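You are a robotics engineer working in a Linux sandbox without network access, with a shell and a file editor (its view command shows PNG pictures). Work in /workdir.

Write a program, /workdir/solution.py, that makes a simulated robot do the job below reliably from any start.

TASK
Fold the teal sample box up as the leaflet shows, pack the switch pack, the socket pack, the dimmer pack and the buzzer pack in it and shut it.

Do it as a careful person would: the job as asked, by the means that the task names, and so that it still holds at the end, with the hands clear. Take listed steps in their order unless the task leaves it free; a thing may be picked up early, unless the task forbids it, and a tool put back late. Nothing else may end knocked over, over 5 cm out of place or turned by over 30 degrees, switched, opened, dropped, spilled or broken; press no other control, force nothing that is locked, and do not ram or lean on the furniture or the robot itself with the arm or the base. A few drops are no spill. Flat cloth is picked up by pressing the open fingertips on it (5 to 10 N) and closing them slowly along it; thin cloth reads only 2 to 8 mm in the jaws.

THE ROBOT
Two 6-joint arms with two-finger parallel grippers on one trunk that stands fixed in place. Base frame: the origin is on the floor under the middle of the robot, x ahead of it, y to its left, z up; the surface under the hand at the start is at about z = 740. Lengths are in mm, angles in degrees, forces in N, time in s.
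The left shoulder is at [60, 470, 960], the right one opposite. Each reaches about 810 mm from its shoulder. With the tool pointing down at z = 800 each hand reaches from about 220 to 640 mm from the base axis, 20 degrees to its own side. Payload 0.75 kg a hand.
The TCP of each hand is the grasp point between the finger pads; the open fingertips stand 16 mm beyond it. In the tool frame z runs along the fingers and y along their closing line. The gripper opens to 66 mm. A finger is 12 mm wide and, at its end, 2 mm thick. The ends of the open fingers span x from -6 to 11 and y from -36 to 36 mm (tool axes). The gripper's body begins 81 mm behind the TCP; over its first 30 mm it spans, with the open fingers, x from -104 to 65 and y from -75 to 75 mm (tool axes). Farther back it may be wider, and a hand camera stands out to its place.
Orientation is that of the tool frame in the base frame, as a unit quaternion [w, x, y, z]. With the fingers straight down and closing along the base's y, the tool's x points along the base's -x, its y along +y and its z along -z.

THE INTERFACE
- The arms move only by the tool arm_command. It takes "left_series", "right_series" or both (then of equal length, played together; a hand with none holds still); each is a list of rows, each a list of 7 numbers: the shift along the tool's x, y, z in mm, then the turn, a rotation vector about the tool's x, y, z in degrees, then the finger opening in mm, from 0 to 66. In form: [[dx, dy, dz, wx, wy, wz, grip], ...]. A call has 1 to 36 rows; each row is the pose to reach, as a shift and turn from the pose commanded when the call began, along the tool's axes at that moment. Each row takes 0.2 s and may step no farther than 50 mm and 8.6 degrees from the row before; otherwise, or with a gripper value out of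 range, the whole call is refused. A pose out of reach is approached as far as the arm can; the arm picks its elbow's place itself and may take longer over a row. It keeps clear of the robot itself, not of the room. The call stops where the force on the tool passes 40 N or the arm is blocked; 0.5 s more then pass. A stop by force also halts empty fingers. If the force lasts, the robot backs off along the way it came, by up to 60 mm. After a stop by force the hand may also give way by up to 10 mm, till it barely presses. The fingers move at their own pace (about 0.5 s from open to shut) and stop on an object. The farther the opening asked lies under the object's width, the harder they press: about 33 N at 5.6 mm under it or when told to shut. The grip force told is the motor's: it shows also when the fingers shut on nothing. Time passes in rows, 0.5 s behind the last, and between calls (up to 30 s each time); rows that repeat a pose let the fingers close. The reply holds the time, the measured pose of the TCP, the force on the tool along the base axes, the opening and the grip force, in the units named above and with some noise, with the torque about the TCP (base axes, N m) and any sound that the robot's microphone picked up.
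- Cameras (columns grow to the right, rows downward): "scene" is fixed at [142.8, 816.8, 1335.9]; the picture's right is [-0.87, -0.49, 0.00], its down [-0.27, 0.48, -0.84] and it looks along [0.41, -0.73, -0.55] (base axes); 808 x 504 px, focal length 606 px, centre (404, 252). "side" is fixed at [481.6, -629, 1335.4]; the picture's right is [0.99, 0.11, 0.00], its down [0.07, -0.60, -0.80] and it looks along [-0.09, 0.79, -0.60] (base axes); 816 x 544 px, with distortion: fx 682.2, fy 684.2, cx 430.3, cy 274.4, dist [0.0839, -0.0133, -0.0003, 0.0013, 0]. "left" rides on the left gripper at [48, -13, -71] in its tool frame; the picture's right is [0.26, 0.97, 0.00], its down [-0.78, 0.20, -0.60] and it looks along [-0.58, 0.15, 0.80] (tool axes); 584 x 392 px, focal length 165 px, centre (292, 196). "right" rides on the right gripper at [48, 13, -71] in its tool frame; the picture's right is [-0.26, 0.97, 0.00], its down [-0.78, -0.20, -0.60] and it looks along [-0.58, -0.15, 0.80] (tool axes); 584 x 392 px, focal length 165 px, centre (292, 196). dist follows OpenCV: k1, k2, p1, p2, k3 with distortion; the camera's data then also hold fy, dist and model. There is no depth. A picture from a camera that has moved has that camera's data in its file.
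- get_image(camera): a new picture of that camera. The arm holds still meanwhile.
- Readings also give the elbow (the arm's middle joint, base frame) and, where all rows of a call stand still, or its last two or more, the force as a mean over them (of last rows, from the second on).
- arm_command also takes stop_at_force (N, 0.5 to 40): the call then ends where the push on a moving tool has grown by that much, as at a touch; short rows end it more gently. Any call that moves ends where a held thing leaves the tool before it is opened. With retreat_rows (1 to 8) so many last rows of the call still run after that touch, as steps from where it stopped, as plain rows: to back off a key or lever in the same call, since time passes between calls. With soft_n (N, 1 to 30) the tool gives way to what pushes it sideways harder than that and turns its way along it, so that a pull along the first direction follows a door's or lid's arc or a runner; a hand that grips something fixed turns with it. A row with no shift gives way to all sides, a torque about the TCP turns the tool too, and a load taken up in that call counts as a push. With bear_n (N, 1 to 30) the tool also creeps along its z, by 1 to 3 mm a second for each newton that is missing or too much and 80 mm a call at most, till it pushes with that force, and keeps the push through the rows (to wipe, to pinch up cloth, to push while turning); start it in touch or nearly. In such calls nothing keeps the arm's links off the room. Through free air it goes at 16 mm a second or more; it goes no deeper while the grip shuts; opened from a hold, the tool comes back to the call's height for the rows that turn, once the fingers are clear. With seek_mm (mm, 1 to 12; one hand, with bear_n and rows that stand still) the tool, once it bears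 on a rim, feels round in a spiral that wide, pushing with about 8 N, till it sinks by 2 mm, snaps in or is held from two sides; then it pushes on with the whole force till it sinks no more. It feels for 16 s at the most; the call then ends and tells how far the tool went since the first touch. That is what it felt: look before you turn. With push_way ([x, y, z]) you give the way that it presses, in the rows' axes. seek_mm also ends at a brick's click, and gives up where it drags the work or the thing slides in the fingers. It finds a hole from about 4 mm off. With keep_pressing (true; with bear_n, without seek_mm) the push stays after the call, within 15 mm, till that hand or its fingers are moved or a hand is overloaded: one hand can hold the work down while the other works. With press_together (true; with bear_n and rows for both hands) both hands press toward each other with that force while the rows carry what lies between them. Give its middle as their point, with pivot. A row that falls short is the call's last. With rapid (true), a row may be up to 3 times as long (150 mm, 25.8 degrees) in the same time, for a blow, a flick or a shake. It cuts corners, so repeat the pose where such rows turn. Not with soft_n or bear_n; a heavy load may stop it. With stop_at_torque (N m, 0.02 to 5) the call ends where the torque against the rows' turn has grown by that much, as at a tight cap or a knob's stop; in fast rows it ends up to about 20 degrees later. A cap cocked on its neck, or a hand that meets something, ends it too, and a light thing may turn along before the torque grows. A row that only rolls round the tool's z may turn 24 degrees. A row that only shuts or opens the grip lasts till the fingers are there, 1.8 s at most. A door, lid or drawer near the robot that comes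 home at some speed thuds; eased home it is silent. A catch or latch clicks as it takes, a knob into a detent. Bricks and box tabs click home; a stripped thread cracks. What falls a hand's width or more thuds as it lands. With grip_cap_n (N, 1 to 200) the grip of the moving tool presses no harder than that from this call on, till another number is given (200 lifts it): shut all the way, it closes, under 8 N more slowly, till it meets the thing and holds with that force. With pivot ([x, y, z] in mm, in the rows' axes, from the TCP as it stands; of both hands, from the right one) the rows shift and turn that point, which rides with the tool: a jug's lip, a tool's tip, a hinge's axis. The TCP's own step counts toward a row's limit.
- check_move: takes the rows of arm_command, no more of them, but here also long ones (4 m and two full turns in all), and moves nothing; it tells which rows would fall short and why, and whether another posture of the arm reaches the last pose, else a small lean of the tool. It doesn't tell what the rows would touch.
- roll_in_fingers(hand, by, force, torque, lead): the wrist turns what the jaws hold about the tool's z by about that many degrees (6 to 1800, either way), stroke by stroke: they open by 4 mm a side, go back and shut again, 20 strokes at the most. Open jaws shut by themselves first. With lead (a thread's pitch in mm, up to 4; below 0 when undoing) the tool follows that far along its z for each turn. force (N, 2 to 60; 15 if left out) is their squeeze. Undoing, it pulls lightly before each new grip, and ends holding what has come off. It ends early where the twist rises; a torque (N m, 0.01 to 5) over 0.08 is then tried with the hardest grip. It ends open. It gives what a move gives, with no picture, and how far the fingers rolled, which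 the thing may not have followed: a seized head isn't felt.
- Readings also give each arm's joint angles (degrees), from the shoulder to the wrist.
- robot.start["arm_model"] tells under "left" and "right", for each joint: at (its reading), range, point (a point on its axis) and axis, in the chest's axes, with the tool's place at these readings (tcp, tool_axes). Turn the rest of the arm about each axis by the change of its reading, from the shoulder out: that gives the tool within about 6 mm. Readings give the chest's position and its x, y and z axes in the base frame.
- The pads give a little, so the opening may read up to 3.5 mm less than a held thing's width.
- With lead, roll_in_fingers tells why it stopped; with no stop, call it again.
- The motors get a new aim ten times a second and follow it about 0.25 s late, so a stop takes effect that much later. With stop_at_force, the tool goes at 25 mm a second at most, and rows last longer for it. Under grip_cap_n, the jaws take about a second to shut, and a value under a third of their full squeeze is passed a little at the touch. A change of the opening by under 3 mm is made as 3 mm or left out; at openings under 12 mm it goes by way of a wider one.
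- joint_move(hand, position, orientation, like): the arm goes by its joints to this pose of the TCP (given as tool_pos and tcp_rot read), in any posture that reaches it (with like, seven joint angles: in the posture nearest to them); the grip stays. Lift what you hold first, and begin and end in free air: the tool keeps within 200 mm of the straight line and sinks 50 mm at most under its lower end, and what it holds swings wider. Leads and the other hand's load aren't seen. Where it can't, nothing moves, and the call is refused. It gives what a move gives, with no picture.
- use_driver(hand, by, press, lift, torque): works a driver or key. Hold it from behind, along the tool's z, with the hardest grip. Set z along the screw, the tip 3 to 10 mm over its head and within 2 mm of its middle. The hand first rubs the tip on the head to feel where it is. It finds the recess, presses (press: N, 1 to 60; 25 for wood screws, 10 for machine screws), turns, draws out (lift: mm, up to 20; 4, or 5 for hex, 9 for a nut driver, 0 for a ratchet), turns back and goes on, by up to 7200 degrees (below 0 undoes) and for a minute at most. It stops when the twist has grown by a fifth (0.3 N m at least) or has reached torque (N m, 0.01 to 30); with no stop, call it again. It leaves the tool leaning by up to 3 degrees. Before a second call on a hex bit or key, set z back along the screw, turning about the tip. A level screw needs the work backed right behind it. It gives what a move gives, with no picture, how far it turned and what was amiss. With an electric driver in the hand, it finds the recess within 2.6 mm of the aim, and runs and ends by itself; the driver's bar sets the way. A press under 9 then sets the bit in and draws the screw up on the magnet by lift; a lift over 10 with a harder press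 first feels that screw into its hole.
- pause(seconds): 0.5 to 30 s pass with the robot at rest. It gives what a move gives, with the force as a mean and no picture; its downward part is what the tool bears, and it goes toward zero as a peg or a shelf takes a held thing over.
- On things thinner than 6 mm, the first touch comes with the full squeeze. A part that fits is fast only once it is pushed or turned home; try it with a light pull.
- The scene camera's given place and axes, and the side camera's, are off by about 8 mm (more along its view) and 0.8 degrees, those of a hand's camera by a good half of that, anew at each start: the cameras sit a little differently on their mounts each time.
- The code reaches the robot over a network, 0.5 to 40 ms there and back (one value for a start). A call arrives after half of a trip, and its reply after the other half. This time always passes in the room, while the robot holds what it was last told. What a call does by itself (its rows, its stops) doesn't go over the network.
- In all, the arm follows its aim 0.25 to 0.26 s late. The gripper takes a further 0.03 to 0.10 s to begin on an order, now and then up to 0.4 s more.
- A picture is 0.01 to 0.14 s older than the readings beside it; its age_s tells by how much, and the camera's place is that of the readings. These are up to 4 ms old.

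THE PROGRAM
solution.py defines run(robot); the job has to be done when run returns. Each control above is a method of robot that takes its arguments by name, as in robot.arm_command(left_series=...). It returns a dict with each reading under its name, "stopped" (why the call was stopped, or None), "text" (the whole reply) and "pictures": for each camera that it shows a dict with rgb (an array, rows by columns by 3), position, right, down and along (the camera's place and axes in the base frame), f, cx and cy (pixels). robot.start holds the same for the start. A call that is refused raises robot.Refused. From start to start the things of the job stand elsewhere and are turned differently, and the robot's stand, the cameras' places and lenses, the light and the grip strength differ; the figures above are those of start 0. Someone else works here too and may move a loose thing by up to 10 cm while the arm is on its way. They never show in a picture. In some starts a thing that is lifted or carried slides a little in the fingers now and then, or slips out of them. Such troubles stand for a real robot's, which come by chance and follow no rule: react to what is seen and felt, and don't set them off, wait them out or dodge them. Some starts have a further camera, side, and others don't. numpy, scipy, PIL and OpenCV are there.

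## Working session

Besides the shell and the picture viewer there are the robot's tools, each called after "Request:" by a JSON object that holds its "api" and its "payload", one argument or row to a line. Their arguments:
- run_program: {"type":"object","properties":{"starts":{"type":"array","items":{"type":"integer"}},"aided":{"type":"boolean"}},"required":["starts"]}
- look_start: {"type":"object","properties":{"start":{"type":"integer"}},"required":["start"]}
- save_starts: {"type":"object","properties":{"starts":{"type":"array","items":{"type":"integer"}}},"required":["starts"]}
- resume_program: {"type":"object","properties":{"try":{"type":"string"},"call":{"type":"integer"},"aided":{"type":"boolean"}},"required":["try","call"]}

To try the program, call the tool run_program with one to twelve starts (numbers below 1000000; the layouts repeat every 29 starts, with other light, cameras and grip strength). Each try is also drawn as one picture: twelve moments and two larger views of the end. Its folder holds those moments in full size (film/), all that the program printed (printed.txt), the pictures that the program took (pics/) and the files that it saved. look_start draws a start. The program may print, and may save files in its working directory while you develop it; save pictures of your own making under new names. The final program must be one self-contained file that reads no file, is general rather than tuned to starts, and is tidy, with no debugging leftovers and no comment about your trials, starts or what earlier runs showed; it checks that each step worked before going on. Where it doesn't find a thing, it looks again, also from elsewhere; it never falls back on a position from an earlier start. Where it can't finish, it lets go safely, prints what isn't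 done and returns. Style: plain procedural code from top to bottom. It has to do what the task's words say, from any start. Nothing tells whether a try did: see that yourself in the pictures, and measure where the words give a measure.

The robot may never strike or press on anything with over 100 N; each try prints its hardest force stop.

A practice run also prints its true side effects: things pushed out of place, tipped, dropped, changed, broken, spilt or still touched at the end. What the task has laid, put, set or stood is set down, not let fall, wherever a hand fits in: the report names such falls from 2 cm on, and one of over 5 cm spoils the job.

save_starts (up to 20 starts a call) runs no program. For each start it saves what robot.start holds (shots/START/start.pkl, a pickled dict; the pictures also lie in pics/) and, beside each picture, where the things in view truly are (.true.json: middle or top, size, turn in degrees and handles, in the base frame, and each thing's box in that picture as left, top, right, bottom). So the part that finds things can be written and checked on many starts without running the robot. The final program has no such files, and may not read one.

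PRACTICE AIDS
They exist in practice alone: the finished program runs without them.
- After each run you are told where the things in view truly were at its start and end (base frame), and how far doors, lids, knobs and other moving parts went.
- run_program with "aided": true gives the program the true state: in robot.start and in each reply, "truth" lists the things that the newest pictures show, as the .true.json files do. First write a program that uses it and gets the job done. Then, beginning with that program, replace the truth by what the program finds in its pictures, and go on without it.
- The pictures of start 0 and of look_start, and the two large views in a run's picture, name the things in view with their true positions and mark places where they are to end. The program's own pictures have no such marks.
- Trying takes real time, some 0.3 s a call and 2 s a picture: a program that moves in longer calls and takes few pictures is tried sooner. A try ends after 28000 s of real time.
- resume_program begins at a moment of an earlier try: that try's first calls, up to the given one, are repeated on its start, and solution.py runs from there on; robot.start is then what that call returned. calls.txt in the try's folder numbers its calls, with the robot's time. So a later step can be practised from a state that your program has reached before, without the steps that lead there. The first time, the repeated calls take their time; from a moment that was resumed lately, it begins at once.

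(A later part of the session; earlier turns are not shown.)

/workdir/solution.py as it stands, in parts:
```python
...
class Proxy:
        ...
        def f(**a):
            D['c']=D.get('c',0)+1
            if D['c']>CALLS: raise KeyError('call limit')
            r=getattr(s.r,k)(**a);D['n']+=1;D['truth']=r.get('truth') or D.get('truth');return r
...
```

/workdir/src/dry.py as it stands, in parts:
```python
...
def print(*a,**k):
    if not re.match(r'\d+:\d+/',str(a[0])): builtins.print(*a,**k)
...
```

Request:
{"api": "run_program", "payload": {
  "starts": [3,13,28,17,23,25,7,8],
  "aided": true
}}

```text
start 3: the program ran to its end; ended at 1311 s after 786 calls; force stops 4, the hardest at 40 N; side effects: none; picture: runs/059_start3/film.png
truly, at the start (base frame, mm): teal sample box middle [336.0, 114.0, 741.0], turned 71.0 degrees; switch pack middle [441.0, -99.0, 755.0], turned -171.0 degrees; teal sample box inside top [335.0, 115.0, 743.0], turned 71.0 degrees; socket pack middle [588.0, -69.0, 755.0], turned -77.0 degrees; dimmer pack middle [621.0, -182.0, 755.0], turned 55.0 degrees; buzzer pack middle [629.0, 58.0, 755.0], turned 75.0 degrees; teal sample box back wall middle [247.0, 144.0, 741.0], turned to -0.0 degrees (shut 90.0, open 0.0); teal sample box right side middle [371.0, 218.0, 741.0], turned to -0.0 degrees (shut 90.0, open 0.0); teal sample box front wall middle [426.0, 84.0, 741.0], turned to -0.0 degrees (shut 90.0, open 0.0); teal sample box right back ear middle [283.0, 247.0, 741.0], turned to 0.0 degrees (shut 90.0, open 0.0); teal sample box left side middle [301.0, 11.0, 741.0], turned to -0.0 degrees (shut 90.0, open 0.0); teal sample box wall top middle [453.0, 75.0, 741.0], turned to -0.0 degrees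 (shut 90.0, open 0.0); teal sample box right front ear middle [461.0, 187.0, 741.0], turned to -0.0 degrees (shut 90.0, open 0.0); teal sample box left back ear middle [213.0, 41.0, 741.0], turned to 0.0 degrees (shut 90.0, open 0.0); teal sample box inner wall middle [479.0, 66.0, 741.0], turned to -0.0 degrees (shut 90.0, open 0.0); teal sample box left front ear middle [391.0, -20.0, 741.0], turned to -0.0 degrees (shut 90.0, open 0.0)
truly, at the end (base frame, mm): teal sample box middle [380.0, -49.0, 741.0], turned 15.0 degrees; switch pack middle [408.0, -17.0, 758.0], turned -164.0 degrees; teal sample box inside top [380.0, -47.0, 743.0], turned 15.0 degrees; socket pack middle [338.0, -36.0, 758.0], turned 15.0 degrees; dimmer pack middle [425.0, -70.0, 758.0], turned 14.0 degrees; buzzer pack middle [355.0, -80.0, 758.0], turned 15.0 degrees; leaflet middle [527.0, 352.0, 873.0], turned -36.0 degrees; teal sample box left front ear middle [345.0, -127.0, 767.0], turned to 89.6 degrees (shut 90.0, open 0.0); teal sample box wall top middle [398.0, -113.0, 792.0], turned to 85.8 degrees (shut 90.0, open 0.0); teal sample box front wall middle [399.0, -116.0, 767.0], turned to 89.4 degrees (shut 90.0, open 0.0); teal sample box lid flap middle [396.0, -105.0, 776.0], turned to 88.7 degrees (shut 90.0, open 0.0); teal sample box inner wall middle [397.0, -109.0, 767.0], turned to 93.4 degrees (shut 90.0, open 0.0); teal sample box left lid wing middle [303.0, -67.0, 775.0], turned to 92.8 degrees (shut 90.0, open 0.0); teal sample box left side middle [299.0, -72.0, 767.0], turned to 89.0 degrees (shut 90.0, open 0.0); teal sample box right front ear middle [451.0, -98.0, 767.0], turned to 89.6 degrees (shut 90.0, open 0.0); teal sample box lid middle [378.0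, -42.0, 794.0], turned to 90.6 degrees (shut 90.0, open 0.0)
truly, parts that move: teal sample box back wall turns from 90 (shut) to 0 (open) degrees: -0 at the start, -9.9 to 90.6 on the way, 87.3 at the end; teal sample box right side turns from 90 (shut) to 0 (open) degrees: -0 at the start, -0 to 139.3 on the way, 89 at the end; teal sample box front wall turns from 90 (shut) to 0 (open) degrees: -0 at the start, -6.5 to 90.8 on the way, 89.4 at the end; teal sample box right back ear turns from 90 (shut) to 0 (open) degrees: 0 at the start, -8.8 to 156.7 on the way, 89.4 at the end; teal sample box left side turns from 90 (shut) to 0 (open) degrees: -0 at the start, -0 to 142.3 on the way, 89 at the end; teal sample box wall top turns from 90 (shut) to 0 (open) degrees: -0 at the start, -0.3 to 89 on the way, 85.8 at the end; teal sample box right front ear turns from 90 (shut) to 0 (open) degrees: -0 at the start, -8.8 to 147.5 on the way, 89.6 at the end; teal sample box left back ear turns from 90 (shut) to 0 (open) degrees: 0 at the start, -16.2 to 156.4 on the way, 89.4 at the end
0:30/80s 1:200/310s 2:227/367s 3:252/423s 4:298/517s 5:308/544s 6:444/740s 7:469/790s 8:624/1026s 9:645/1062s 10:671/1097s 11:700/1146s 12:731/1200s 13:784/1305s cpu 60 LS=89 LF=90 RF=90 FW=89 WT=86 IW=93 BW=87 LID=91 LW=93

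start 13: the program ran to its end; ended at 1027 s after 630 calls; force stops 0; side effects: none; picture: runs/059_start13/film.png
truly, at the start (base frame, mm): teal sample box middle [321.0, 156.0, 741.0], turned 18.0 degrees; switch pack middle [470.0, -73.0, 755.0], turned 93.0 degrees; teal sample box inside top [320.0, 158.0, 743.0], turned 18.0 degrees; socket pack middle [594.0, 129.0, 755.0], turned 79.0 degrees; dimmer pack middle [521.0, 12.0, 755.0], turned -125.0 degrees; buzzer pack middle [675.0, -152.0, 755.0], turned -156.0 degrees; teal sample box inner wall middle [368.0, 14.0, 741.0], turned to 0.0 degrees (shut 90.0, open 0.0); teal sample box wall top middle [359.0, 40.0, 741.0], turned to -0.0 degrees (shut 90.0, open 0.0); teal sample box left front ear middle [247.0, 32.0, 741.0], turned to -0.0 degrees (shut 90.0, open 0.0); teal sample box front wall middle [350.0, 67.0, 741.0], turned to -0.0 degrees (shut 90.0, open 0.0); teal sample box back wall middle [291.0, 246.0, 741.0], turned to -0.0 degrees (shut 90.0, open 0.0); teal sample box right back ear middle [395.0, 280.0, 741.0], turned to 0.0 degrees (shut 90.0, open 0.0); teal sample box right side middle [424.0, 191.0, 741.0], turned to -0.0 degrees (shut 90.0, open 0.0); leaflet middle [504.0, 434.0, 873.0], turned -61.0 degrees; teal sample box lid middle [263.0, 330.0, 741.0], turned to -0.0 degrees (shut 90.0, open 0.0); teal sample box right lid wing middle [355.0, 364.0, 741.0], turned to 0.0 degrees (shut 90.0, open 0.0)
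truly, at the end (base frame, mm): teal sample box middle [410.0, 20.0, 741.0], turned 15.0 degrees; switch pack middle [517.0, -157.0, 755.0], turned 90.0 degrees; teal sample box inside top [410.0, 22.0, 743.0], turned 15.0 degrees; socket pack middle [594.0, 129.0, 755.0], turned 79.0 degrees; dimmer pack middle [593.0, -107.0, 755.0], turned -120.0 degrees; buzzer pack middle [675.0, -152.0, 755.0], turned -156.0 degrees; teal sample box lid flap middle [352.0, 232.0, 856.0], turned to 60.3 degrees (shut 90.0, open 0.0); teal sample box left lid wing middle [293.0, 152.0, 819.0], turned to 93.5 degrees (shut 90.0, open 0.0); teal sample box lid middle [366.0, 180.0, 802.0], turned to -0.6 degrees (shut 90.0, open 0.0); teal sample box right lid wing middle [443.0, 193.0, 819.0], turned to 95.9 degrees (shut 90.0, open 0.0); leaflet middle [504.0, 434.0, 873.0], turned -61.0 degrees; teal sample box back wall middle [386.0, 107.0, 755.0], turned to 32.3 degrees (shut 90.0, open 0.0); teal sample box left back ear middle [338.0, 70.0, 767.0], turned to 86.9 degrees (shut 90.0, open 0.0); teal sample box right back ear middle [447.0, 100.0, 767.0], turned to 85.1 degrees (shut 90.0, open 0.0); teal sample box left front ear middle [374.0, -58.0, 767.0], turned to 89.6 degrees (shut 90.0, open 0.0); teal sample box wall top middle [428.0, -44.0, 792.0], turned to 86.3 degrees (shut 90.0, open 0.0)
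truly, parts that move: teal sample box inner wall turns from 90 (shut) to 0 (open) degrees: 0 at the start, 0 to 137.1 on the way, 92.8 at the end; teal sample box wall top turns from 90 (shut) to 0 (open) degrees: -0 at the start, -0.8 to 89.4 on the way, 86.3 at the end; teal sample box left front ear turns from 90 (shut) to 0 (open) degrees: -0 at the start, -12.2 to 153.8 on the way, 89.6 at the end; teal sample box front wall turns from 90 (shut) to 0 (open) degrees: -0 at the start, -4.2 to 91.2 on the way, 89.4 at the end; teal sample box back wall turns from 90 (shut) to 0 (open) degrees: -0 at the start, -7.9 to 90.6 on the way, 32.3 at the end; teal sample box right back ear turns from 90 (shut) to 0 (open) degrees: 0 at the start, -12.8 to 157.6 on the way, 85.1 at the end; teal sample box right side turns from 90 (shut) to 0 (open) degrees: -0 at the start, -0 to 141.4 on the way, 89.2 at the end; teal sample box lid turns from 90 (shut) to 0 (open) degrees: -0 at the start, -0.6 to 1.1 on the way, -0.6 at the end
0:28/70s 1:227/339s 2:245/380s 3:271/435s 4:288/481s 5:298/509s 6:421/684s 7:444/734s 8:620/1009s Stopped: no hand reaches the switch pack. Not done: put the switch pack in; put the socket pack in; put the dimmer pack in; put the buzzer pack in; shut the lid.
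cpu 50 LF=90 LB=87 RB=85 WT=86 BW=32 LID=-1 LW=94 RW=96 FL=60

start 28: the program ran to its end; ended at 43 s after 15 calls; force stops 0; side effects: none; picture: runs/059_start28/film.png
truly, at the start (base frame, mm): teal sample box middle [268.0, 348.0, 741.0], turned 33.0 degrees; switch pack middle [439.0, -90.0, 755.0], turned 27.0 degrees; teal sample box inside top [267.0, 350.0, 743.0], turned 33.0 degrees; socket pack middle [281.0, 77.0, 755.0], turned 102.0 degrees; dimmer pack middle [451.0, 100.0, 755.0], turned -33.0 degrees; buzzer pack middle [533.0, 56.0, 755.0], turned -78.0 degrees; leaflet middle [454.0, 534.0, 873.0], turned -53.0 degrees; teal sample box right front ear middle [412.0, 329.0, 741.0], turned to -0.0 degrees (shut 90.0, open 0.0); teal sample box right side middle [360.0, 408.0, 741.0], turned to -0.0 degrees (shut 90.0, open 0.0); teal sample box front wall middle [320.0, 269.0, 741.0], turned to -0.0 degrees (shut 90.0, open 0.0); teal sample box wall top middle [336.0, 246.0, 741.0], turned to -0.0 degrees (shut 90.0, open 0.0); teal sample box right back ear middle [308.0, 486.0, 741.0], turned to 0.0 degrees (shut 90.0, open 0.0); teal sample box inner wall middle [351.0, 222.0, 741.0], turned to -0.0 degrees (shut 90.0, open 0.0); teal sample box back wall middle [216.0, 427.0, 741.0], turned to -0.0 degrees (shut 90.0, open 0.0); teal sample box left front ear middle [229.0, 209.0, 741.0], turned to -0.0 degrees (shut 90.0, open 0.0); marker pen middle [706.0, 352.0, 749.0], turned 39.0 degrees
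truly, at the end (base frame, mm): teal sample box middle [268.0, 348.0, 741.0], turned 33.0 degrees; switch pack middle [439.0, -90.0, 755.0], turned 27.0 degrees; teal sample box inside top [267.0, 350.0, 743.0], turned 33.0 degrees; socket pack middle [281.0, 77.0, 755.0], turned 102.0 degrees; dimmer pack middle [451.0, 100.0, 755.0], turned -33.0 degrees; buzzer pack middle [533.0, 56.0, 755.0], turned -78.0 degrees; teal sample box front wall middle [320.0, 269.0, 741.0], turned to -0.0 degrees (shut 90.0, open 0.0); teal sample box right side middle [360.0, 408.0, 741.0], turned to -0.0 degrees (shut 90.0, open 0.0); teal sample box wall top middle [336.0, 246.0, 741.0], turned to -0.0 degrees (shut 90.0, open 0.0); teal sample box right front ear middle [412.0, 329.0, 741.0], turned to -0.0 degrees (shut 90.0, open 0.0); teal sample box back wall middle [216.0, 427.0, 741.0], turned to -0.0 degrees (shut 90.0, open 0.0); teal sample box inner wall middle [351.0, 222.0, 741.0], turned to -0.0 degrees (shut 90.0, open 0.0); teal sample box left side middle [177.0, 288.0, 741.0], turned to -0.0 degrees (shut 90.0, open 0.0); teal sample box right back ear middle [308.0, 486.0, 741.0], turned to 0.0 degrees (shut 90.0, open 0.0); leaflet middle [454.0, 534.0, 873.0], turned -53.0 degrees; teal sample box left front ear middle [229.0, 209.0, 741.0], turned to -0.0 degrees (shut 90.0, open 0.0)
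truly, parts that move: teal sample box right front ear turns from 90 (shut) to 0 (open) degrees: -0 at the start, -0 to -0 on the way, -0 at the end; teal sample box right side turns from 90 (shut) to 0 (open) degrees: -0 at the start, -0 to -0 on the way, -0 at the end; teal sample box front wall turns from 90 (shut) to 0 (open) degrees: -0 at the start, -0 to -0 on the way, -0 at the end; teal sample box wall top turns from 90 (shut) to 0 (open) degrees: -0 at the start, -0 to -0 on the way, -0 at the end; teal sample box right back ear turns from 90 (shut) to 0 (open) degrees: 0 at the start, 0 to 0 on the way, 0 at the end; teal sample box inner wall turns from 90 (shut) to 0 (open) degrees: -0 at the start, -0 to -0 on the way, -0 at the end; teal sample box back wall turns from 90 (shut) to 0 (open) degrees: -0 at the start, -0 to -0 on the way, -0 at the end; teal sample box left front ear turns from 90 (shut) to 0 (open) degrees: -0 at the start, -0 to -0 on the way, -0 at the end
Stopped: the flat box cannot be made out. Not done: find the things; fold the sides up; turn the left front ear in; turn the right front ear in; turn the left back ear in; turn the right back ear in; roll the front wall over; fold the back wall up; fold the lid's wings and flap; put the switch pack in; put the socket pack in; put the dimmer pack in; put the buzzer pack in; shut the lid.
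cpu 3 LS=-0 RS=-0 LF=-0 RF=-0 RB=0 FW=-0 WT=-0 IW=-0 BW=-0

start 17: the program ran to its end; ended at 1195 s after 762 calls; force stops 5, the hardest at 40 N; side effects: none; picture: runs/059_start17/film.png
truly, at the start (base frame, mm): teal sample box middle [448.0, 244.0, 741.0], turned -8.0 degrees; switch pack middle [478.0, -88.0, 755.0], turned 8.0 degrees; teal sample box inside top [448.0, 245.0, 743.0], turned -8.0 degrees; socket pack middle [603.0, 29.0, 755.0], turned 90.0 degrees; dimmer pack middle [497.0, -204.0, 755.0], turned -105.0 degrees; buzzer pack middle [488.0, 3.0, 755.0], turned 158.0 degrees; teal sample box left side middle [340.0, 259.0, 741.0], turned to -0.0 degrees (shut 90.0, open 0.0); teal sample box left back ear middle [354.0, 352.0, 741.0], turned to 0.0 degrees (shut 90.0, open 0.0); teal sample box back wall middle [461.0, 337.0, 741.0], turned to -0.0 degrees (shut 90.0, open 0.0); teal sample box left front ear middle [327.0, 165.0, 741.0], turned to -0.0 degrees (shut 90.0, open 0.0); teal sample box front wall middle [435.0, 150.0, 741.0], turned to -0.0 degrees (shut 90.0, open 0.0); teal sample box wall top middle [431.0, 122.0, 741.0], turned to -0.0 degrees (shut 90.0, open 0.0); teal sample box left lid wing middle [377.0, 442.0, 741.0], turned to 0.0 degrees (shut 90.0, open 0.0); teal sample box lid middle [474.0, 425.0, 741.0], turned to -0.0 degrees (shut 90.0, open 0.0); teal sample box right side middle [556.0, 228.0, 741.0], turned to -0.0 degrees (shut 90.0, open 0.0); teal sample box right back ear middle [569.0, 321.0, 741.0], turned to 0.0 degrees (shut 90.0, open 0.0)
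truly, at the end (base frame, mm): teal sample box middle [400.0, 109.0, 741.0], turned 0.0 degrees; switch pack middle [434.0, 136.0, 758.0], turned -1.0 degrees; teal sample box inside top [400.0, 111.0, 743.0], turned 0.0 degrees; socket pack middle [364.0, 135.0, 758.0], turned 0.0 degrees; dimmer pack middle [437.0, 87.0, 758.0], turned 2.0 degrees; buzzer pack middle [365.0, 87.0, 758.0], turned 180.0 degrees; teal sample box left back ear middle [343.0, 175.0, 767.0], turned to 89.6 degrees (shut 90.0, open 0.0); teal sample box back wall middle [399.0, 178.0, 767.0], turned to 90.0 degrees (shut 90.0, open 0.0); teal sample box left lid wing middle [320.0, 112.0, 769.0], turned to 90.6 degrees (shut 90.0, open 0.0); teal sample box lid middle [400.0, 114.0, 788.0], turned to 92.9 degrees (shut 90.0, open 0.0); teal sample box right back ear middle [455.0, 175.0, 767.0], turned to 89.6 degrees (shut 90.0, open 0.0); teal sample box left side middle [315.0, 109.0, 767.0], turned to 89.5 degrees (shut 90.0, open 0.0); teal sample box right lid wing middle [476.0, 112.0, 769.0], turned to 97.7 degrees (shut 90.0, open 0.0); teal sample box wall top middle [400.0, 43.0, 792.0], turned to 88.7 degrees (shut 90.0, open 0.0); teal sample box right side middle [484.0, 109.0, 767.0], turned to 89.5 degrees (shut 90.0, open 0.0); teal sample box lid flap middle [400.0, 50.0, 764.0], turned to 87.2 degrees (shut 90.0, open 0.0)
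truly, parts that move: teal sample box left side turns from 90 (shut) to 0 (open) degrees: -0 at the start, -0 to 139.9 on the way, 89.5 at the end; teal sample box left back ear turns from 90 (shut) to 0 (open) degrees: 0 at the start, -10 to 157.9 on the way, 89.6 at the end; teal sample box back wall turns from 90 (shut) to 0 (open) degrees: -0 at the start, -1.3 to 90.6 on the way, 90 at the end; teal sample box left front ear turns from 90 (shut) to 0 (open) degrees: -0 at the start, -10 to 148.5 on the way, 89.6 at the end; teal sample box front wall turns from 90 (shut) to 0 (open) degrees: -0 at the start, -12.3 to 90.9 on the way, 89.4 at the end; teal sample box wall top turns from 90 (shut) to 0 (open) degrees: -0 at the start, -0.4 to 90.2 on the way, 88.7 at the end; teal sample box left lid wing turns from 90 (shut) to 0 (open) degrees: 0 at the start, 0 to 172 on the way, 90.6 at the end; teal sample box lid turns from 90 (shut) to 0 (open) degrees: -0 at the start, -0.3 to 92.9 on the way, 92.9 at the end
0:26/63s 1:239/341s 2:264/397s 3:293/458s 4:312/505s 5:329/551s 6:456/743s 7:481/787s 8:615/978s 9:646/1022s 10:669/1054s 11:700/1100s 12:731/1143s 13:760/1188s cpu 50 LS=90 RS=90 LB=90 RB=90 WT=89 BW=90 LID=93 LW=91 RW=98 FL=87

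start 23: the program ran to its end; ended at 60 s after 25 calls; force stops 0; side effects: none; picture: runs/059_start23/film.png
truly, at the start (base frame, mm): teal sample box middle [444.0, 230.0, 741.0], turned -27.0 degrees; switch pack middle [374.0, -64.0, 755.0], turned -113.0 degrees; teal sample box inside top [445.0, 231.0, 743.0], turned -27.0 degrees; socket pack middle [371.0, -225.0, 755.0], turned -79.0 degrees; dimmer pack middle [532.0, 7.0, 755.0], turned -112.0 degrees; buzzer pack middle [552.0, -121.0, 755.0], turned 151.0 degrees; teal sample box left front ear middle [304.0, 196.0, 741.0], turned to -0.0 degrees (shut 90.0, open 0.0); teal sample box wall top middle [388.0, 121.0, 741.0], turned to -0.0 degrees (shut 90.0, open 0.0); teal sample box inner wall middle [375.0, 96.0, 741.0], turned to -0.0 degrees (shut 90.0, open 0.0); teal sample box front wall middle [401.0, 146.0, 741.0], turned to -0.0 degrees (shut 90.0, open 0.0); teal sample box left side middle [347.0, 280.0, 741.0], turned to -0.0 degrees (shut 90.0, open 0.0); teal sample box right front ear middle [497.0, 95.0, 741.0], turned to -0.0 degrees (shut 90.0, open 0.0); teal sample box right side middle [541.0, 180.0, 741.0], turned to -0.0 degrees (shut 90.0, open 0.0); teal sample box left back ear middle [391.0, 363.0, 741.0], turned to 0.0 degrees (shut 90.0, open 0.0); teal sample box back wall middle [488.0, 314.0, 741.0], turned to -0.0 degrees (shut 90.0, open 0.0); teal sample box right back ear middle [584.0, 263.0, 741.0], turned to 0.0 degrees (shut 90.0, open 0.0)
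truly, at the end (base frame, mm): teal sample box middle [444.0, 230.0, 741.0], turned -27.0 degrees; switch pack middle [374.0, -64.0, 755.0], turned -113.0 degrees; teal sample box inside top [445.0, 231.0, 743.0], turned -27.0 degrees; socket pack middle [371.0, -225.0, 755.0], turned -79.0 degrees; dimmer pack middle [532.0, 7.0, 755.0], turned -112.0 degrees; buzzer pack middle [552.0, -121.0, 755.0], turned 151.0 degrees; teal sample box left side middle [347.0, 280.0, 741.0], turned to -0.0 degrees (shut 90.0, open 0.0); teal sample box left back ear middle [391.0, 363.0, 741.0], turned to 0.0 degrees (shut 90.0, open 0.0); teal sample box left front ear middle [304.0, 196.0, 741.0], turned to -0.0 degrees (shut 90.0, open 0.0); teal sample box left lid wing middle [443.0, 441.0, 741.0], turned to 0.0 degrees (shut 90.0, open 0.0); teal sample box back wall middle [488.0, 314.0, 741.0], turned to -0.0 degrees (shut 90.0, open 0.0); teal sample box front wall middle [401.0, 146.0, 741.0], turned to -0.0 degrees (shut 90.0, open 0.0); teal sample box lid middle [529.0, 393.0, 741.0], turned to -0.0 degrees (shut 90.0, open 0.0); teal sample box wall top middle [388.0, 121.0, 741.0], turned to -0.0 degrees (shut 90.0, open 0.0); teal sample box inner wall middle [375.0, 96.0, 741.0], turned to -0.0 degrees (shut 90.0, open 0.0); teal sample box right side middle [541.0, 180.0, 741.0], turned to -0.0 degrees (shut 90.0, open 0.0)
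truly, parts that move: teal sample box left front ear turns from 90 (shut) to 0 (open) degrees: -0 at the start, -0 to -0 on the way, -0 at the end; teal sample box wall top turns from 90 (shut) to 0 (open) degrees: -0 at the start, -0 to -0 on the way, -0 at the end; teal sample box inner wall turns from 90 (shut) to 0 (open) degrees: -0 at the start, -0 to -0 on the way, -0 at the end; teal sample box front wall turns from 90 (shut) to 0 (open) degrees: -0 at the start, -0 to -0 on the way, -0 at the end; teal sample box left side turns from 90 (shut) to 0 (open) degrees: -0 at the start, -0 to -0 on the way, -0 at the end; teal sample box right front ear turns from 90 (shut) to 0 (open) degrees: -0 at the start, -0 to -0 on the way, -0 at the end; teal sample box right side turns from 90 (shut) to 0 (open) degrees: -0 at the start, -0 to -0 on the way, -0 at the end; teal sample box left back ear turns from 90 (shut) to 0 (open) degrees: 0 at the start, 0 to 0 on the way, 0 at the end
Stopped: the flat box cannot be made out. Not done: find the things; fold the sides up; turn the left front ear in; turn the right front ear in; turn the left back ear in; turn the right back ear in; roll the front wall over; fold the back wall up; fold the lid's wings and flap; put the switch pack in; put the socket pack in; put the dimmer pack in; put the buzzer pack in; shut the lid.
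cpu 3 LS=-0 RS=-0 LF=-0 LB=0 FW=-0 WT=-0 IW=-0 BW=-0 LID=-0 LW=0

start 25: the program ran to its end; ended at 1356 s after 826 calls; force stops 6, the hardest at 40 N; side effects: none; picture: runs/059_start25/film.png
truly, at the start (base frame, mm): teal sample box middle [345.0, 157.0, 741.0], turned 48.0 degrees; switch pack middle [575.0, -242.0, 755.0], turned -52.0 degrees; teal sample box inside top [344.0, 158.0, 743.0], turned 48.0 degrees; socket pack middle [451.0, -154.0, 755.0], turned 45.0 degrees; dimmer pack middle [622.0, -74.0, 755.0], turned -81.0 degrees; buzzer pack middle [622.0, 56.0, 755.0], turned 130.0 degrees; teal sample box right side middle [418.0, 239.0, 741.0], turned to -0.0 degrees (shut 90.0, open 0.0); teal sample box back wall middle [275.0, 220.0, 741.0], turned to -0.0 degrees (shut 90.0, open 0.0); teal sample box right back ear middle [348.0, 301.0, 741.0], turned to 0.0 degrees (shut 90.0, open 0.0); teal sample box front wall middle [415.0, 94.0, 741.0], turned to -0.0 degrees (shut 90.0, open 0.0); teal sample box right front ear middle [489.0, 175.0, 741.0], turned to -0.0 degrees (shut 90.0, open 0.0); teal sample box wall top middle [436.0, 75.0, 741.0], turned to -0.0 degrees (shut 90.0, open 0.0); teal sample box left side middle [272.0, 76.0, 741.0], turned to -0.0 degrees (shut 90.0, open 0.0); leaflet middle [531.0, 371.0, 873.0], turned -40.0 degrees; teal sample box inner wall middle [457.0, 57.0, 741.0], turned to -0.0 degrees (shut 90.0, open 0.0); teal sample box left back ear middle [203.0, 139.0, 741.0], turned to 0.0 degrees (shut 90.0, open 0.0)
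truly, at the end (base frame, mm): teal sample box middle [313.0, -23.0, 741.0], turned 3.0 degrees; switch pack middle [355.0, -6.0, 758.0], turned 7.0 degrees; teal sample box inside top [312.0, -21.0, 743.0], turned 3.0 degrees; socket pack middle [278.0, -5.0, 758.0], turned -2.0 degrees; dimmer pack middle [350.0, -57.0, 758.0], turned -177.0 degrees; buzzer pack middle [307.0, -41.0, 788.0], turned 3.0 degrees; leaflet middle [531.0, 371.0, 873.0], turned -40.0 degrees; teal sample box wall top middle [316.0, -89.0, 792.0], turned to 85.6 degrees (shut 90.0, open 0.0); teal sample box lid flap middle [315.0, -79.0, 796.0], turned to 93.0 degrees (shut 90.0, open 0.0); teal sample box front wall middle [316.0, -92.0, 767.0], turned to 89.4 degrees (shut 90.0, open 0.0); teal sample box inner wall middle [315.0, -85.0, 767.0], turned to 93.6 degrees (shut 90.0, open 0.0); teal sample box back wall middle [309.0, 48.0, 767.0], turned to 86.5 degrees (shut 90.0, open 0.0); teal sample box lid middle [312.0, -13.0, 804.0], turned to 82.3 degrees (shut 90.0, open 0.0); teal sample box right back ear middle [366.0, 46.0, 767.0], turned to 89.3 degrees (shut 90.0, open 0.0); teal sample box left lid wing middle [234.0, -24.0, 786.0], turned to 92.5 degrees (shut 90.0, open 0.0); teal sample box left back ear middle [253.0, 41.0, 767.0], turned to 89.3 degrees (shut 90.0, open 0.0)
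truly, parts that move: teal sample box right side turns from 90 (shut) to 0 (open) degrees: -0 at the start, -0 to 141.9 on the way, 89.3 at the end; teal sample box back wall turns from 90 (shut) to 0 (open) degrees: -0 at the start, -14.7 to 90.6 on the way, 86.5 at the end; teal sample box right back ear turns from 90 (shut) to 0 (open) degrees: 0 at the start, -15.2 to 154.9 on the way, 89.3 at the end; teal sample box front wall turns from 90 (shut) to 0 (open) degrees: -0 at the start, -12.5 to 90.7 on the way, 89.4 at the end; teal sample box right front ear turns from 90 (shut) to 0 (open) degrees: -0 at the start, -15.2 to 155.9 on the way, 89.6 at the end; teal sample box wall top turns from 90 (shut) to 0 (open) degrees: -0 at the start, -1.3 to 89 on the way, 85.6 at the end; teal sample box left side turns from 90 (shut) to 0 (open) degrees: -0 at the start, -0 to 141.7 on the way, 88.9 at the end; teal sample box inner wall turns from 90 (shut) to 0 (open) degrees: -0 at the start, -0 to 126.5 on the way, 93.6 at the end
0:28/70s 1:199/308s 2:225/364s 3:243/401s 4:290/490s 5:307/535s 6:466/756s 7:489/805s 8:647/1046s 9:673/1092s 10:688/1109s 11:717/1147s 12:746/1195s Stopped: the lid does not stay shut. Not done: shut the lid.
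cpu 68 LB=89 RB=89 FW=89 WT=86 IW=94 BW=86 LID=82 LW=92 FL=93

start 7: the program ran to its end; ended at 1293 s after 852 calls; force stops 1, the hardest at 40 N; side effects: none; picture: runs/059_start7/film.png
truly, at the start (base frame, mm): teal sample box middle [381.0, 102.0, 741.0], turned 11.0 degrees; switch pack middle [435.0, -199.0, 755.0], turned -145.0 degrees; teal sample box inside top [380.0, 104.0, 743.0], turned 11.0 degrees; socket pack middle [555.0, -286.0, 755.0], turned 17.0 degrees; dimmer pack middle [507.0, -76.0, 755.0], turned 6.0 degrees; buzzer pack middle [379.0, -278.0, 755.0], turned -180.0 degrees; teal sample box front wall middle [399.0, 10.0, 741.0], turned to -0.0 degrees (shut 90.0, open 0.0); teal sample box left side middle [274.0, 81.0, 741.0], turned to -0.0 degrees (shut 90.0, open 0.0); teal sample box left front ear middle [292.0, -12.0, 741.0], turned to -0.0 degrees (shut 90.0, open 0.0); teal sample box wall top middle [405.0, -18.0, 741.0], turned to -0.0 degrees (shut 90.0, open 0.0); teal sample box inner wall middle [410.0, -46.0, 741.0], turned to -0.0 degrees (shut 90.0, open 0.0); teal sample box back wall middle [362.0, 195.0, 741.0], turned to -0.0 degrees (shut 90.0, open 0.0); teal sample box left back ear middle [256.0, 173.0, 741.0], turned to 0.0 degrees (shut 90.0, open 0.0); teal sample box right side middle [488.0, 123.0, 741.0], turned to -0.0 degrees (shut 90.0, open 0.0); teal sample box right front ear middle [506.0, 30.0, 741.0], turned to -0.0 degrees (shut 90.0, open 0.0); teal sample box right back ear middle [469.0, 215.0, 741.0], turned to 0.0 degrees (shut 90.0, open 0.0)
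truly, at the end (base frame, mm): teal sample box middle [457.0, 106.0, 741.0], turned -21.0 degrees; switch pack middle [495.0, 96.0, 758.0], turned 156.0 degrees; teal sample box inside top [458.0, 107.0, 743.0], turned -21.0 degrees; socket pack middle [414.0, 128.0, 758.0], turned -20.0 degrees; dimmer pack middle [478.0, 57.0, 758.0], turned -22.0 degrees; buzzer pack middle [405.0, 85.0, 758.0], turned 159.0 degrees; teal sample box left lid wing middle [433.0, 261.0, 819.0], turned to 96.5 degrees (shut 90.0, open 0.0); teal sample box lid flap middle [527.0, 290.0, 877.0], turned to -9.9 degrees (shut 90.0, open 0.0); teal sample box lid middle [510.0, 247.0, 807.0], turned to 47.2 degrees (shut 90.0, open 0.0); teal sample box left back ear middle [428.0, 188.0, 767.0], turned to 86.8 degrees (shut 90.0, open 0.0); teal sample box left side middle [378.0, 135.0, 767.0], turned to 89.2 degrees (shut 90.0, open 0.0); teal sample box back wall middle [490.0, 193.0, 747.0], turned to 11.9 degrees (shut 90.0, open 0.0); teal sample box right lid wing middle [577.0, 207.0, 819.0], turned to 98.5 degrees (shut 90.0, open 0.0); teal sample box right back ear middle [534.0, 149.0, 767.0], turned to 86.1 degrees (shut 90.0, open 0.0); teal sample box wall top middle [434.0, 44.0, 792.0], turned to 87.6 degrees (shut 90.0, open 0.0); teal sample box inner wall middle [435.0, 47.0, 767.0], turned to 91.5 degrees (shut 90.0, open 0.0)
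truly, parts that move: teal sample box front wall turns from 90 (shut) to 0 (open) degrees: -0 at the start, -2.4 to 91.5 on the way, 89.4 at the end; teal sample box left side turns from 90 (shut) to 0 (open) degrees: -0 at the start, -0 to 140.3 on the way, 89.2 at the end; teal sample box left front ear turns from 90 (shut) to 0 (open) degrees: -0 at the start, -11 to 152.5 on the way, 89.6 at the end; teal sample box wall top turns from 90 (shut) to 0 (open) degrees: -0 at the start, -0.1 to 91.9 on the way, 87.6 at the end; teal sample box inner wall turns from 90 (shut) to 0 (open) degrees: -0 at the start, -0 to 126.4 on the way, 91.5 at the end; teal sample box back wall turns from 90 (shut) to 0 (open) degrees: -0 at the start, -0.7 to 90.6 on the way, 11.9 at the end; teal sample box left back ear turns from 90 (shut) to 0 (open) degrees: 0 at the start, -11 to 160.1 on the way, 86.8 at the end; teal sample box right side turns from 90 (shut) to 0 (open) degrees: -0 at the start, -0 to 143.5 on the way, 89.4 at the end
0:29/71s 1:217/322s 2:235/356s 3:255/397s 4:276/438s 5:288/468s 6:418/654s 7:444/704s 8:676/1007s 9:718/1069s 10:748/1111s 11:776/1150s 12:793/1178s Stopped: the box cannot be made out. Not done: shut the lid.
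cpu 80 LS=89 LB=87 RB=86 WT=88 IW=92 BW=12 LID=47 LW=96 RW=98 FL=-10

start 8: the program ran to its end; ended at 1078 s after 675 calls; force stops 6, the hardest at 52 N; side effects: kit socket was dropped, not set down; socket pack was let fall 7 cm into its place; picture: runs/059_start8/film.png
truly, at the start (base frame, mm): teal sample box middle [431.0, 108.0, 741.0], turned -23.0 degrees; switch pack middle [339.0, -170.0, 755.0], turned -98.0 degrees; teal sample box inside top [431.0, 110.0, 743.0], turned -23.0 degrees; socket pack middle [478.0, -188.0, 755.0], turned -71.0 degrees; dimmer pack middle [412.0, -114.0, 755.0], turned 178.0 degrees; buzzer pack middle [600.0, -104.0, 755.0], turned -136.0 degrees; teal sample box left side middle [330.0, 151.0, 741.0], turned to -0.0 degrees (shut 90.0, open 0.0); teal sample box left front ear middle [293.0, 63.0, 741.0], turned to -0.0 degrees (shut 90.0, open 0.0); teal sample box left back ear middle [367.0, 237.0, 741.0], turned to 0.0 degrees (shut 90.0, open 0.0); teal sample box front wall middle [394.0, 21.0, 741.0], turned to -0.0 degrees (shut 90.0, open 0.0); teal sample box wall top middle [383.0, -5.0, 741.0], turned to -0.0 degrees (shut 90.0, open 0.0); teal sample box back wall middle [467.0, 195.0, 741.0], turned to -0.0 degrees (shut 90.0, open 0.0); teal sample box inner wall middle [372.0, -30.0, 741.0], turned to -0.0 degrees (shut 90.0, open 0.0); teal sample box left lid wing middle [413.0, 318.0, 741.0], turned to 0.0 degrees (shut 90.0, open 0.0); teal sample box right side middle [531.0, 66.0, 741.0], turned to -0.0 degrees (shut 90.0, open 0.0); teal sample box right front ear middle [494.0, -22.0, 741.0], turned to -0.0 degrees (shut 90.0, open 0.0)
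truly, at the end (base frame, mm): teal sample box middle [395.0, 136.0, 741.0], turned 0.0 degrees; switch pack middle [428.0, 164.0, 758.0], turned 0.0 degrees; teal sample box inside top [395.0, 137.0, 743.0], turned 0.0 degrees; socket pack middle [409.0, 95.0, 764.0], turned -2.0 degrees; dimmer pack middle [410.0, -116.0, 755.0], turned 178.0 degrees; buzzer pack middle [600.0, -104.0, 755.0], turned -136.0 degrees; teal sample box lid flap middle [394.0, 351.0, 860.0], turned to 62.2 degrees (shut 90.0, open 0.0); teal sample box left lid wing middle [315.0, 292.0, 821.0], turned to 91.7 degrees (shut 90.0, open 0.0); teal sample box lid middle [394.0, 300.0, 804.0], turned to -0.1 degrees (shut 90.0, open 0.0); teal sample box right lid wing middle [471.0, 293.0, 821.0], turned to 97.7 degrees (shut 90.0, open 0.0); teal sample box left back ear middle [338.0, 203.0, 767.0], turned to 85.3 degrees (shut 90.0, open 0.0); teal sample box back wall middle [394.0, 226.0, 755.0], turned to 33.4 degrees (shut 90.0, open 0.0); teal sample box right back ear middle [451.0, 204.0, 767.0], turned to 84.5 degrees (shut 90.0, open 0.0); teal sample box left side middle [310.0, 135.0, 767.0], turned to 89.2 degrees (shut 90.0, open 0.0); teal sample box wall top middle [395.0, 69.0, 792.0], turned to 88.3 degrees (shut 90.0, open 0.0); teal sample box right side middle [479.0, 136.0, 767.0], turned to 89.0 degrees (shut 90.0, open 0.0)
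truly, parts that move: teal sample box left side turns from 90 (shut) to 0 (open) degrees: -0 at the start, -0 to 139.6 on the way, 89.2 at the end; teal sample box left front ear turns from 90 (shut) to 0 (open) degrees: -0 at the start, -10 to 151.7 on the way, 89.6 at the end; teal sample box left back ear turns from 90 (shut) to 0 (open) degrees: 0 at the start, -10 to 154.2 on the way, 85.3 at the end; teal sample box front wall turns from 90 (shut) to 0 (open) degrees: -0 at the start, -14.6 to 91.1 on the way, 89.4 at the end; teal sample box wall top turns from 90 (shut) to 0 (open) degrees: -0 at the start, -0.2 to 89.9 on the way, 88.3 at the end; teal sample box back wall turns from 90 (shut) to 0 (open) degrees: -0 at the start, -14.6 to 90.6 on the way, 33.4 at the end; teal sample box inner wall turns from 90 (shut) to 0 (open) degrees: -0 at the start, -0 to 123.2 on the way, 90.9 at the end; teal sample box left lid wing turns from 90 (shut) to 0 (open) degrees: 0 at the start, 0 to 172 on the way, 91.7 at the end
0:28/68s 1:259/392s 2:296/457s 3:314/496s 4:333/544s 5:343/573s 6:448/724s 7:470/768s 8:602/968s 9:633/1022s Stopped: the socket pack cannot be found. Not done: put the socket pack in; put the dimmer pack in; put the buzzer pack in; shut the lid.
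cpu 56 LS=89 RS=89 LB=85 RB=84 WT=88 BW=33 LID=-0 LW=92 RW=98 FL=62
```

```bash
cd /workdir/src
for r in 23 28; do echo == $r; cut -c1-150 ../runs/059_start$r/log.txt | grep -v "free_path\|crept" | head -36; done
```

```text
== 23
0 t0 STEP 0 find the things
0 t0  fit_blank (264, np.float64(0.84)) 0.1s
0 t0  fit_blank None 0.0s
0 t0  fit_blank (172, np.float64(0.8)) 0.1s
0 t0  fit_blank (266, np.float64(0.85)) 0.1s
0 t0  survey ({'switch pack': array([363. , -91.5,  65.6]), 'socket pack': array([ 355.8, -252.4,   99.8]), 'dimmer pack': array([523.3, -24.5,  67.3]
0 t0  fit_blank (172, np.float64(0.79)) 0.1s
0 t0  fit_blank None 0.0s
1 t4 travel:1304 l +[-205 63 234] -[-171 7 234] e0.6 w65.9 F15 | 444 230 y-27 z1 t0 swi:374 -64 755 y-113 t0 soc:371 -225 755 y-79 t0 dim:532 7 755 y-
2 t6 travel:1304 r +[-29 -173 118] -[37 -171 118] e7.8 w65.9 F24 |  
3 t6  fit_blank None 0.1s
4 t10 travel:1304 r +[-7 -23 104] -[16 -67 60] e3.8 w65.9 F26 |  
5 t10  fit_blank None 0.1s
6 t16 travel:1304 r +[-22 -87 69] -[31 -52 84] e1.7 w65.9 F26 |  
7 t16  fit_blank None 0.1s
8 t20 travel:1304 r +[-23 -112 89] -[30 -130 54] e3.5 w65.9 F28 |  
9 t20  fit_blank (120, np.float64(0.61)) 0.1s
10 t24 travel:1304 r +[165 -604 236] -[201 -660 235] e3.3 w65.9 F12 |  
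11 t27 travel:1304 l +[-8 60 124] -[8 -4 124] e2.1 w65.9 F17 |  
12 t27  fit_blank (131, np.float64(0.83)) 0.1s
13 t32 travel:1304 l +[-29 40 67] -[27 23 97] e3.0 w65.9 F17 |  
14 t32  fit_blank (116, np.float64(0.89)) 0.1s
16 t41 travel:1304 l +[14 62 77] -[-14 2 75] e2.3 w65.9 F14 |  
17 t41  fit_blank None 0.1s
18 t45 travel:1304 l +[28 45 83] -[-29 12 86] e1.5 w65.9 F20 |  
19 t45  fit_blank (134, np.float64(0.81)) 0.1s
20 t49 travel:1304 l +[-16 56 59] -[14 5 88] e1.8 w65.9 F19 |  
21 t49  fit_blank (123, np.float64(0.83)) 0.1s
22 t54 travel:1304 l +[32 24 100] -[-32 35 88] e1.3 w65.9 F9 |  
23 t54  fit_blank (116, np.float64(0.83)) 0.1s
24 t56 hands_clear:2083 l +[45 19 178] -[-19 28 167] e2.0 w65.9 F10 |  
25 t60 travel:1304 l +[-196 50 237] -[-163 -7 237] e2.8 w65.9 F15 |  
== 28
0 t0 STEP 0 find the things
0 t0  fit_blank (179, np.float64(0.57)) 0.1s
0 t0  fit_blank (98, np.float64(0.88)) 0.1s
0 t0  fit_blank (117, np.float64(0.98)) 0.1s
0 t0  fit_blank (170, np.float64(0.58)) 0.1s
0 t0  survey ({'switch pack': array([435. , -95. ,  25.6]), 'socket pack': array([282.1,  76.4,  99.3]), 'dimmer pack': array([452.5,  92.1, 144.9]), 
0 t0  fit_blank (117, np.float64(0.98)) 0.1s
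0 t0  fit_blank (98, np.float64(0.88)) 0.1s
1 t4 travel:1304 l +[34 8 234] -[-1 -48 234] e1.1 w66.1 F13 | 268 348 y33 z1 t0 swi:439 -90 755 y27 t0 soc:281 77 755 y102 t0 dim:451 100 755 y-33 t0 
3 t14 travel:1304 r +[-80 -37 143] -[-95 -84 99] e4.0 w66.1 F27 |  
4 t14  fit_blank None 0.1s
5 t20 travel:1304 r +[-135 -71 140] -[-72 -85 155] e7.4 w66.1 F30 |  
6 t20  fit_blank None 0.1s
7 t24 travel:1304 r +[-155 -138 121] -[-122 -88 149] e1.3 w66.1 F28 |  
8 t24  fit_blank None 0.1s
10 t33 travel:1304 r +[-319 -573 235] -[-353 -630 235] e0.8 w66.1 F13 |  
11 t34 travel:1304 l +[28 49 125] -[-28 13 125] e0.8 w66.1 F8 |  
12 t34  fit_blank (124, np.float64(0.78)) 0.1s
13 t38 travel:1304 l +[25 7 123] -[-25 50 126] e1.5 w66.1 F9 |  
14 t38  fit_blank (111, np.float64(0.6)) 0.1s
15 t43 travel:1304 l +[56 20 234] -[23 -37 233] e0.7 w66.1 F10 |  
```

```bash
cd /workdir/runs; ls 059_start23/pics | grep png | tr '\n' ' '; ls -la --time-style=full-iso 059_start*/log.txt 059_start*/solution.py | awk '{print $7,$9}' | cut -c1-8,19- | tr '\n' ' '; python3 - <<'E'
import cv2,glob,numpy as np
rows=[]
for r,pre in (('059_start23',None),('059_start28',None)):
    fs=sorted(glob.glob(f'/workdir/runs/{r}/pics/*right.png'));print(fs)
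    fs=[f for f in fs if int(f.split('/')[-1][:3]) in ((0,3,5,7) if '23' in r else (0,4,6,8))][:4]
    rows.append(np.hstack([cv2.resize(cv2.imread(f),(438,294)) for f in fs]+[np.zeros((294,438,3),np.uint8)]*(4-len(fs))))
cv2.imwrite('/workdir/tmp/a.png',np.vstack(rows))
E
```

```text
000_left.png 000_right.png 000_scene.png 000_side.png 004_right.png 006_right.png 009_right.png 011_right.png 015_left.png 018_left.png 022_left.png 025_left.png 027_left.png 030_left.png 04:51:24 059_start13/log.txt 04:28:08 059_start13/solution.py 04:55:19 059_start17/log.txt 04:28:10 059_start17/solution.py 04:29:40 059_start23/log.txt 04:28:40 059_start23/solution.py 04:58:20 059_start25/log.txt 04:28:39 059_start25/solution.py 04:28:53 059_start28/log.txt 04:28:09 059_start28/solution.py 04:57:26 059_start3/log.txt 04:28:34 059_start3/solution.py 04:58:26 059_start7/log.txt 04:28:37 059_start7/solution.py 04:53:16 059_start8/log.txt 04:28:10 059_start8/solution.py ['/workdir/runs/059_start23/pics/000_right.png', '/workdir/runs/059_start23/pics/004_right.png', '/workdir/runs/059_start23/pics/006_right.png', '/workdir/runs/059_start23/pics/009_right.png', '/workdir/runs/059_start23/pics/011_right.png']
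['/workdir/runs/059_start28/pics/000_right.png', '/workdir/runs/059_start28/pics/005_right.png', '/workdir/runs/059_start28/pics/008_right.png', '/workdir/runs/059_start28/pics/010_right.png']
```

View /workdir/tmp/a.png

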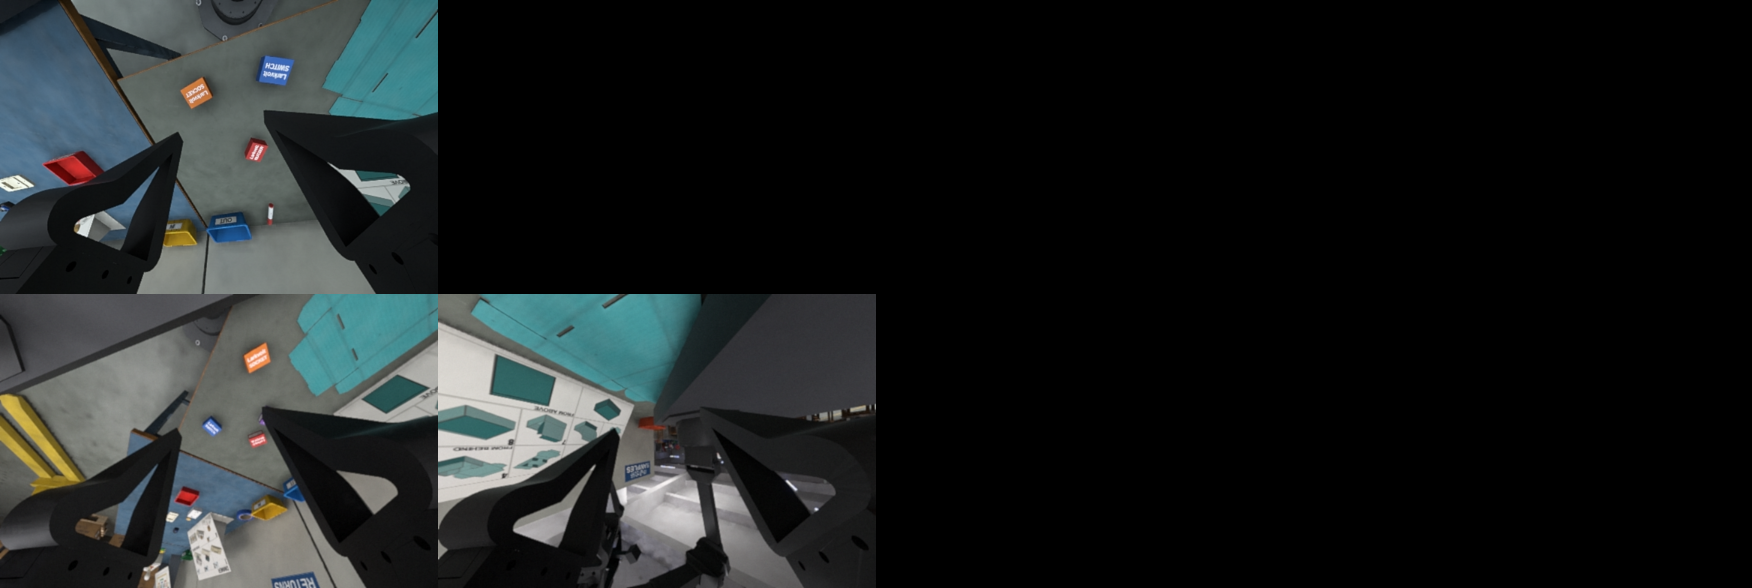

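```bash
cd /workdir/runs; python3 - <<'E'
import cv2,glob,numpy as np
a=[f'059_start23/pics/{n:03d}_right.png' for n in (4,6,9,11)]+['059_start23/pics/022_left.png']+[f'059_start28/pics/{n:03d}_right.png' for n in (5,10)]+['059_start28/pics/000_scene.png']
im=[cv2.resize(cv2.imread(f),(400,268)) for f in a]
cv2.imwrite('/workdir/tmp/a.png',np.vstack([np.hstack(im[:4]),np.hstack(im[4:])]))
E
```

```text
(no output)
```

View /workdir/tmp/a.png

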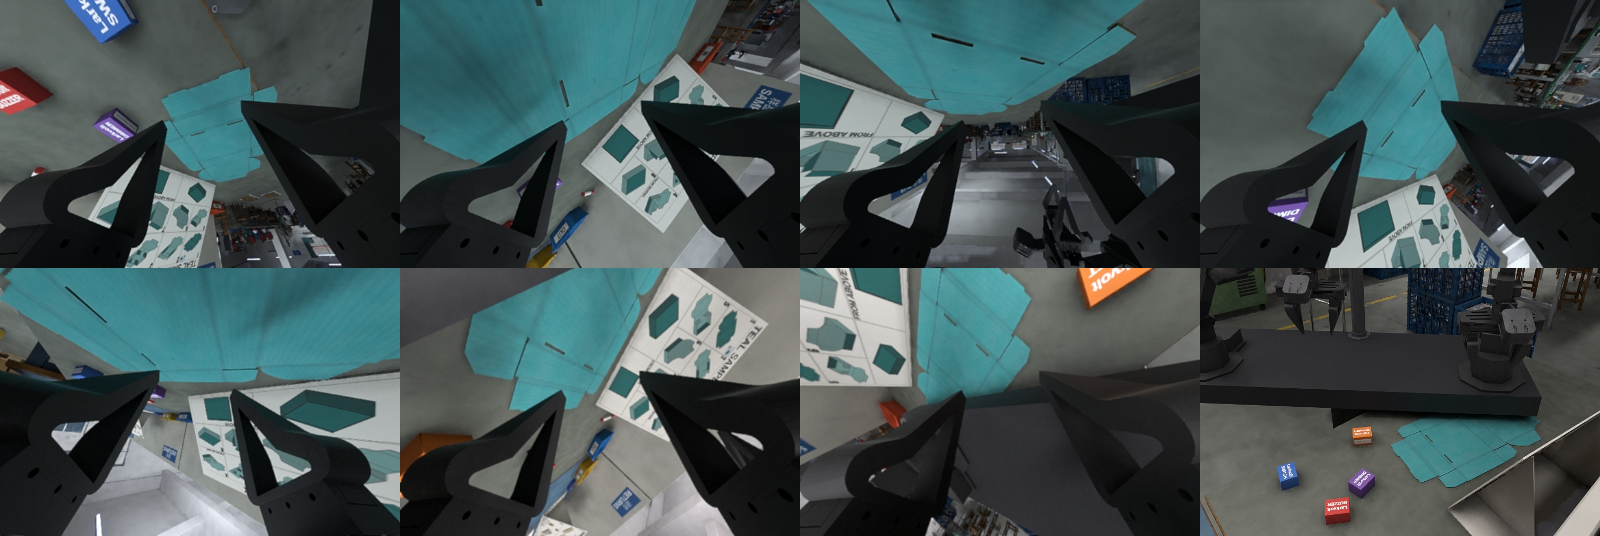

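Request:
{"api": "save_starts", "payload": {
  "starts": [23,28]
}}

```text
shots/23: start.pkl, pics/000_scene.true.json, pics/000_right.true.json, pics/000_left.true.json, pics/000_side.true.json
shots/28: start.pkl, pics/000_scene.true.json, pics/000_right.true.json, pics/000_left.true.json, pics/000_side.true.json
```

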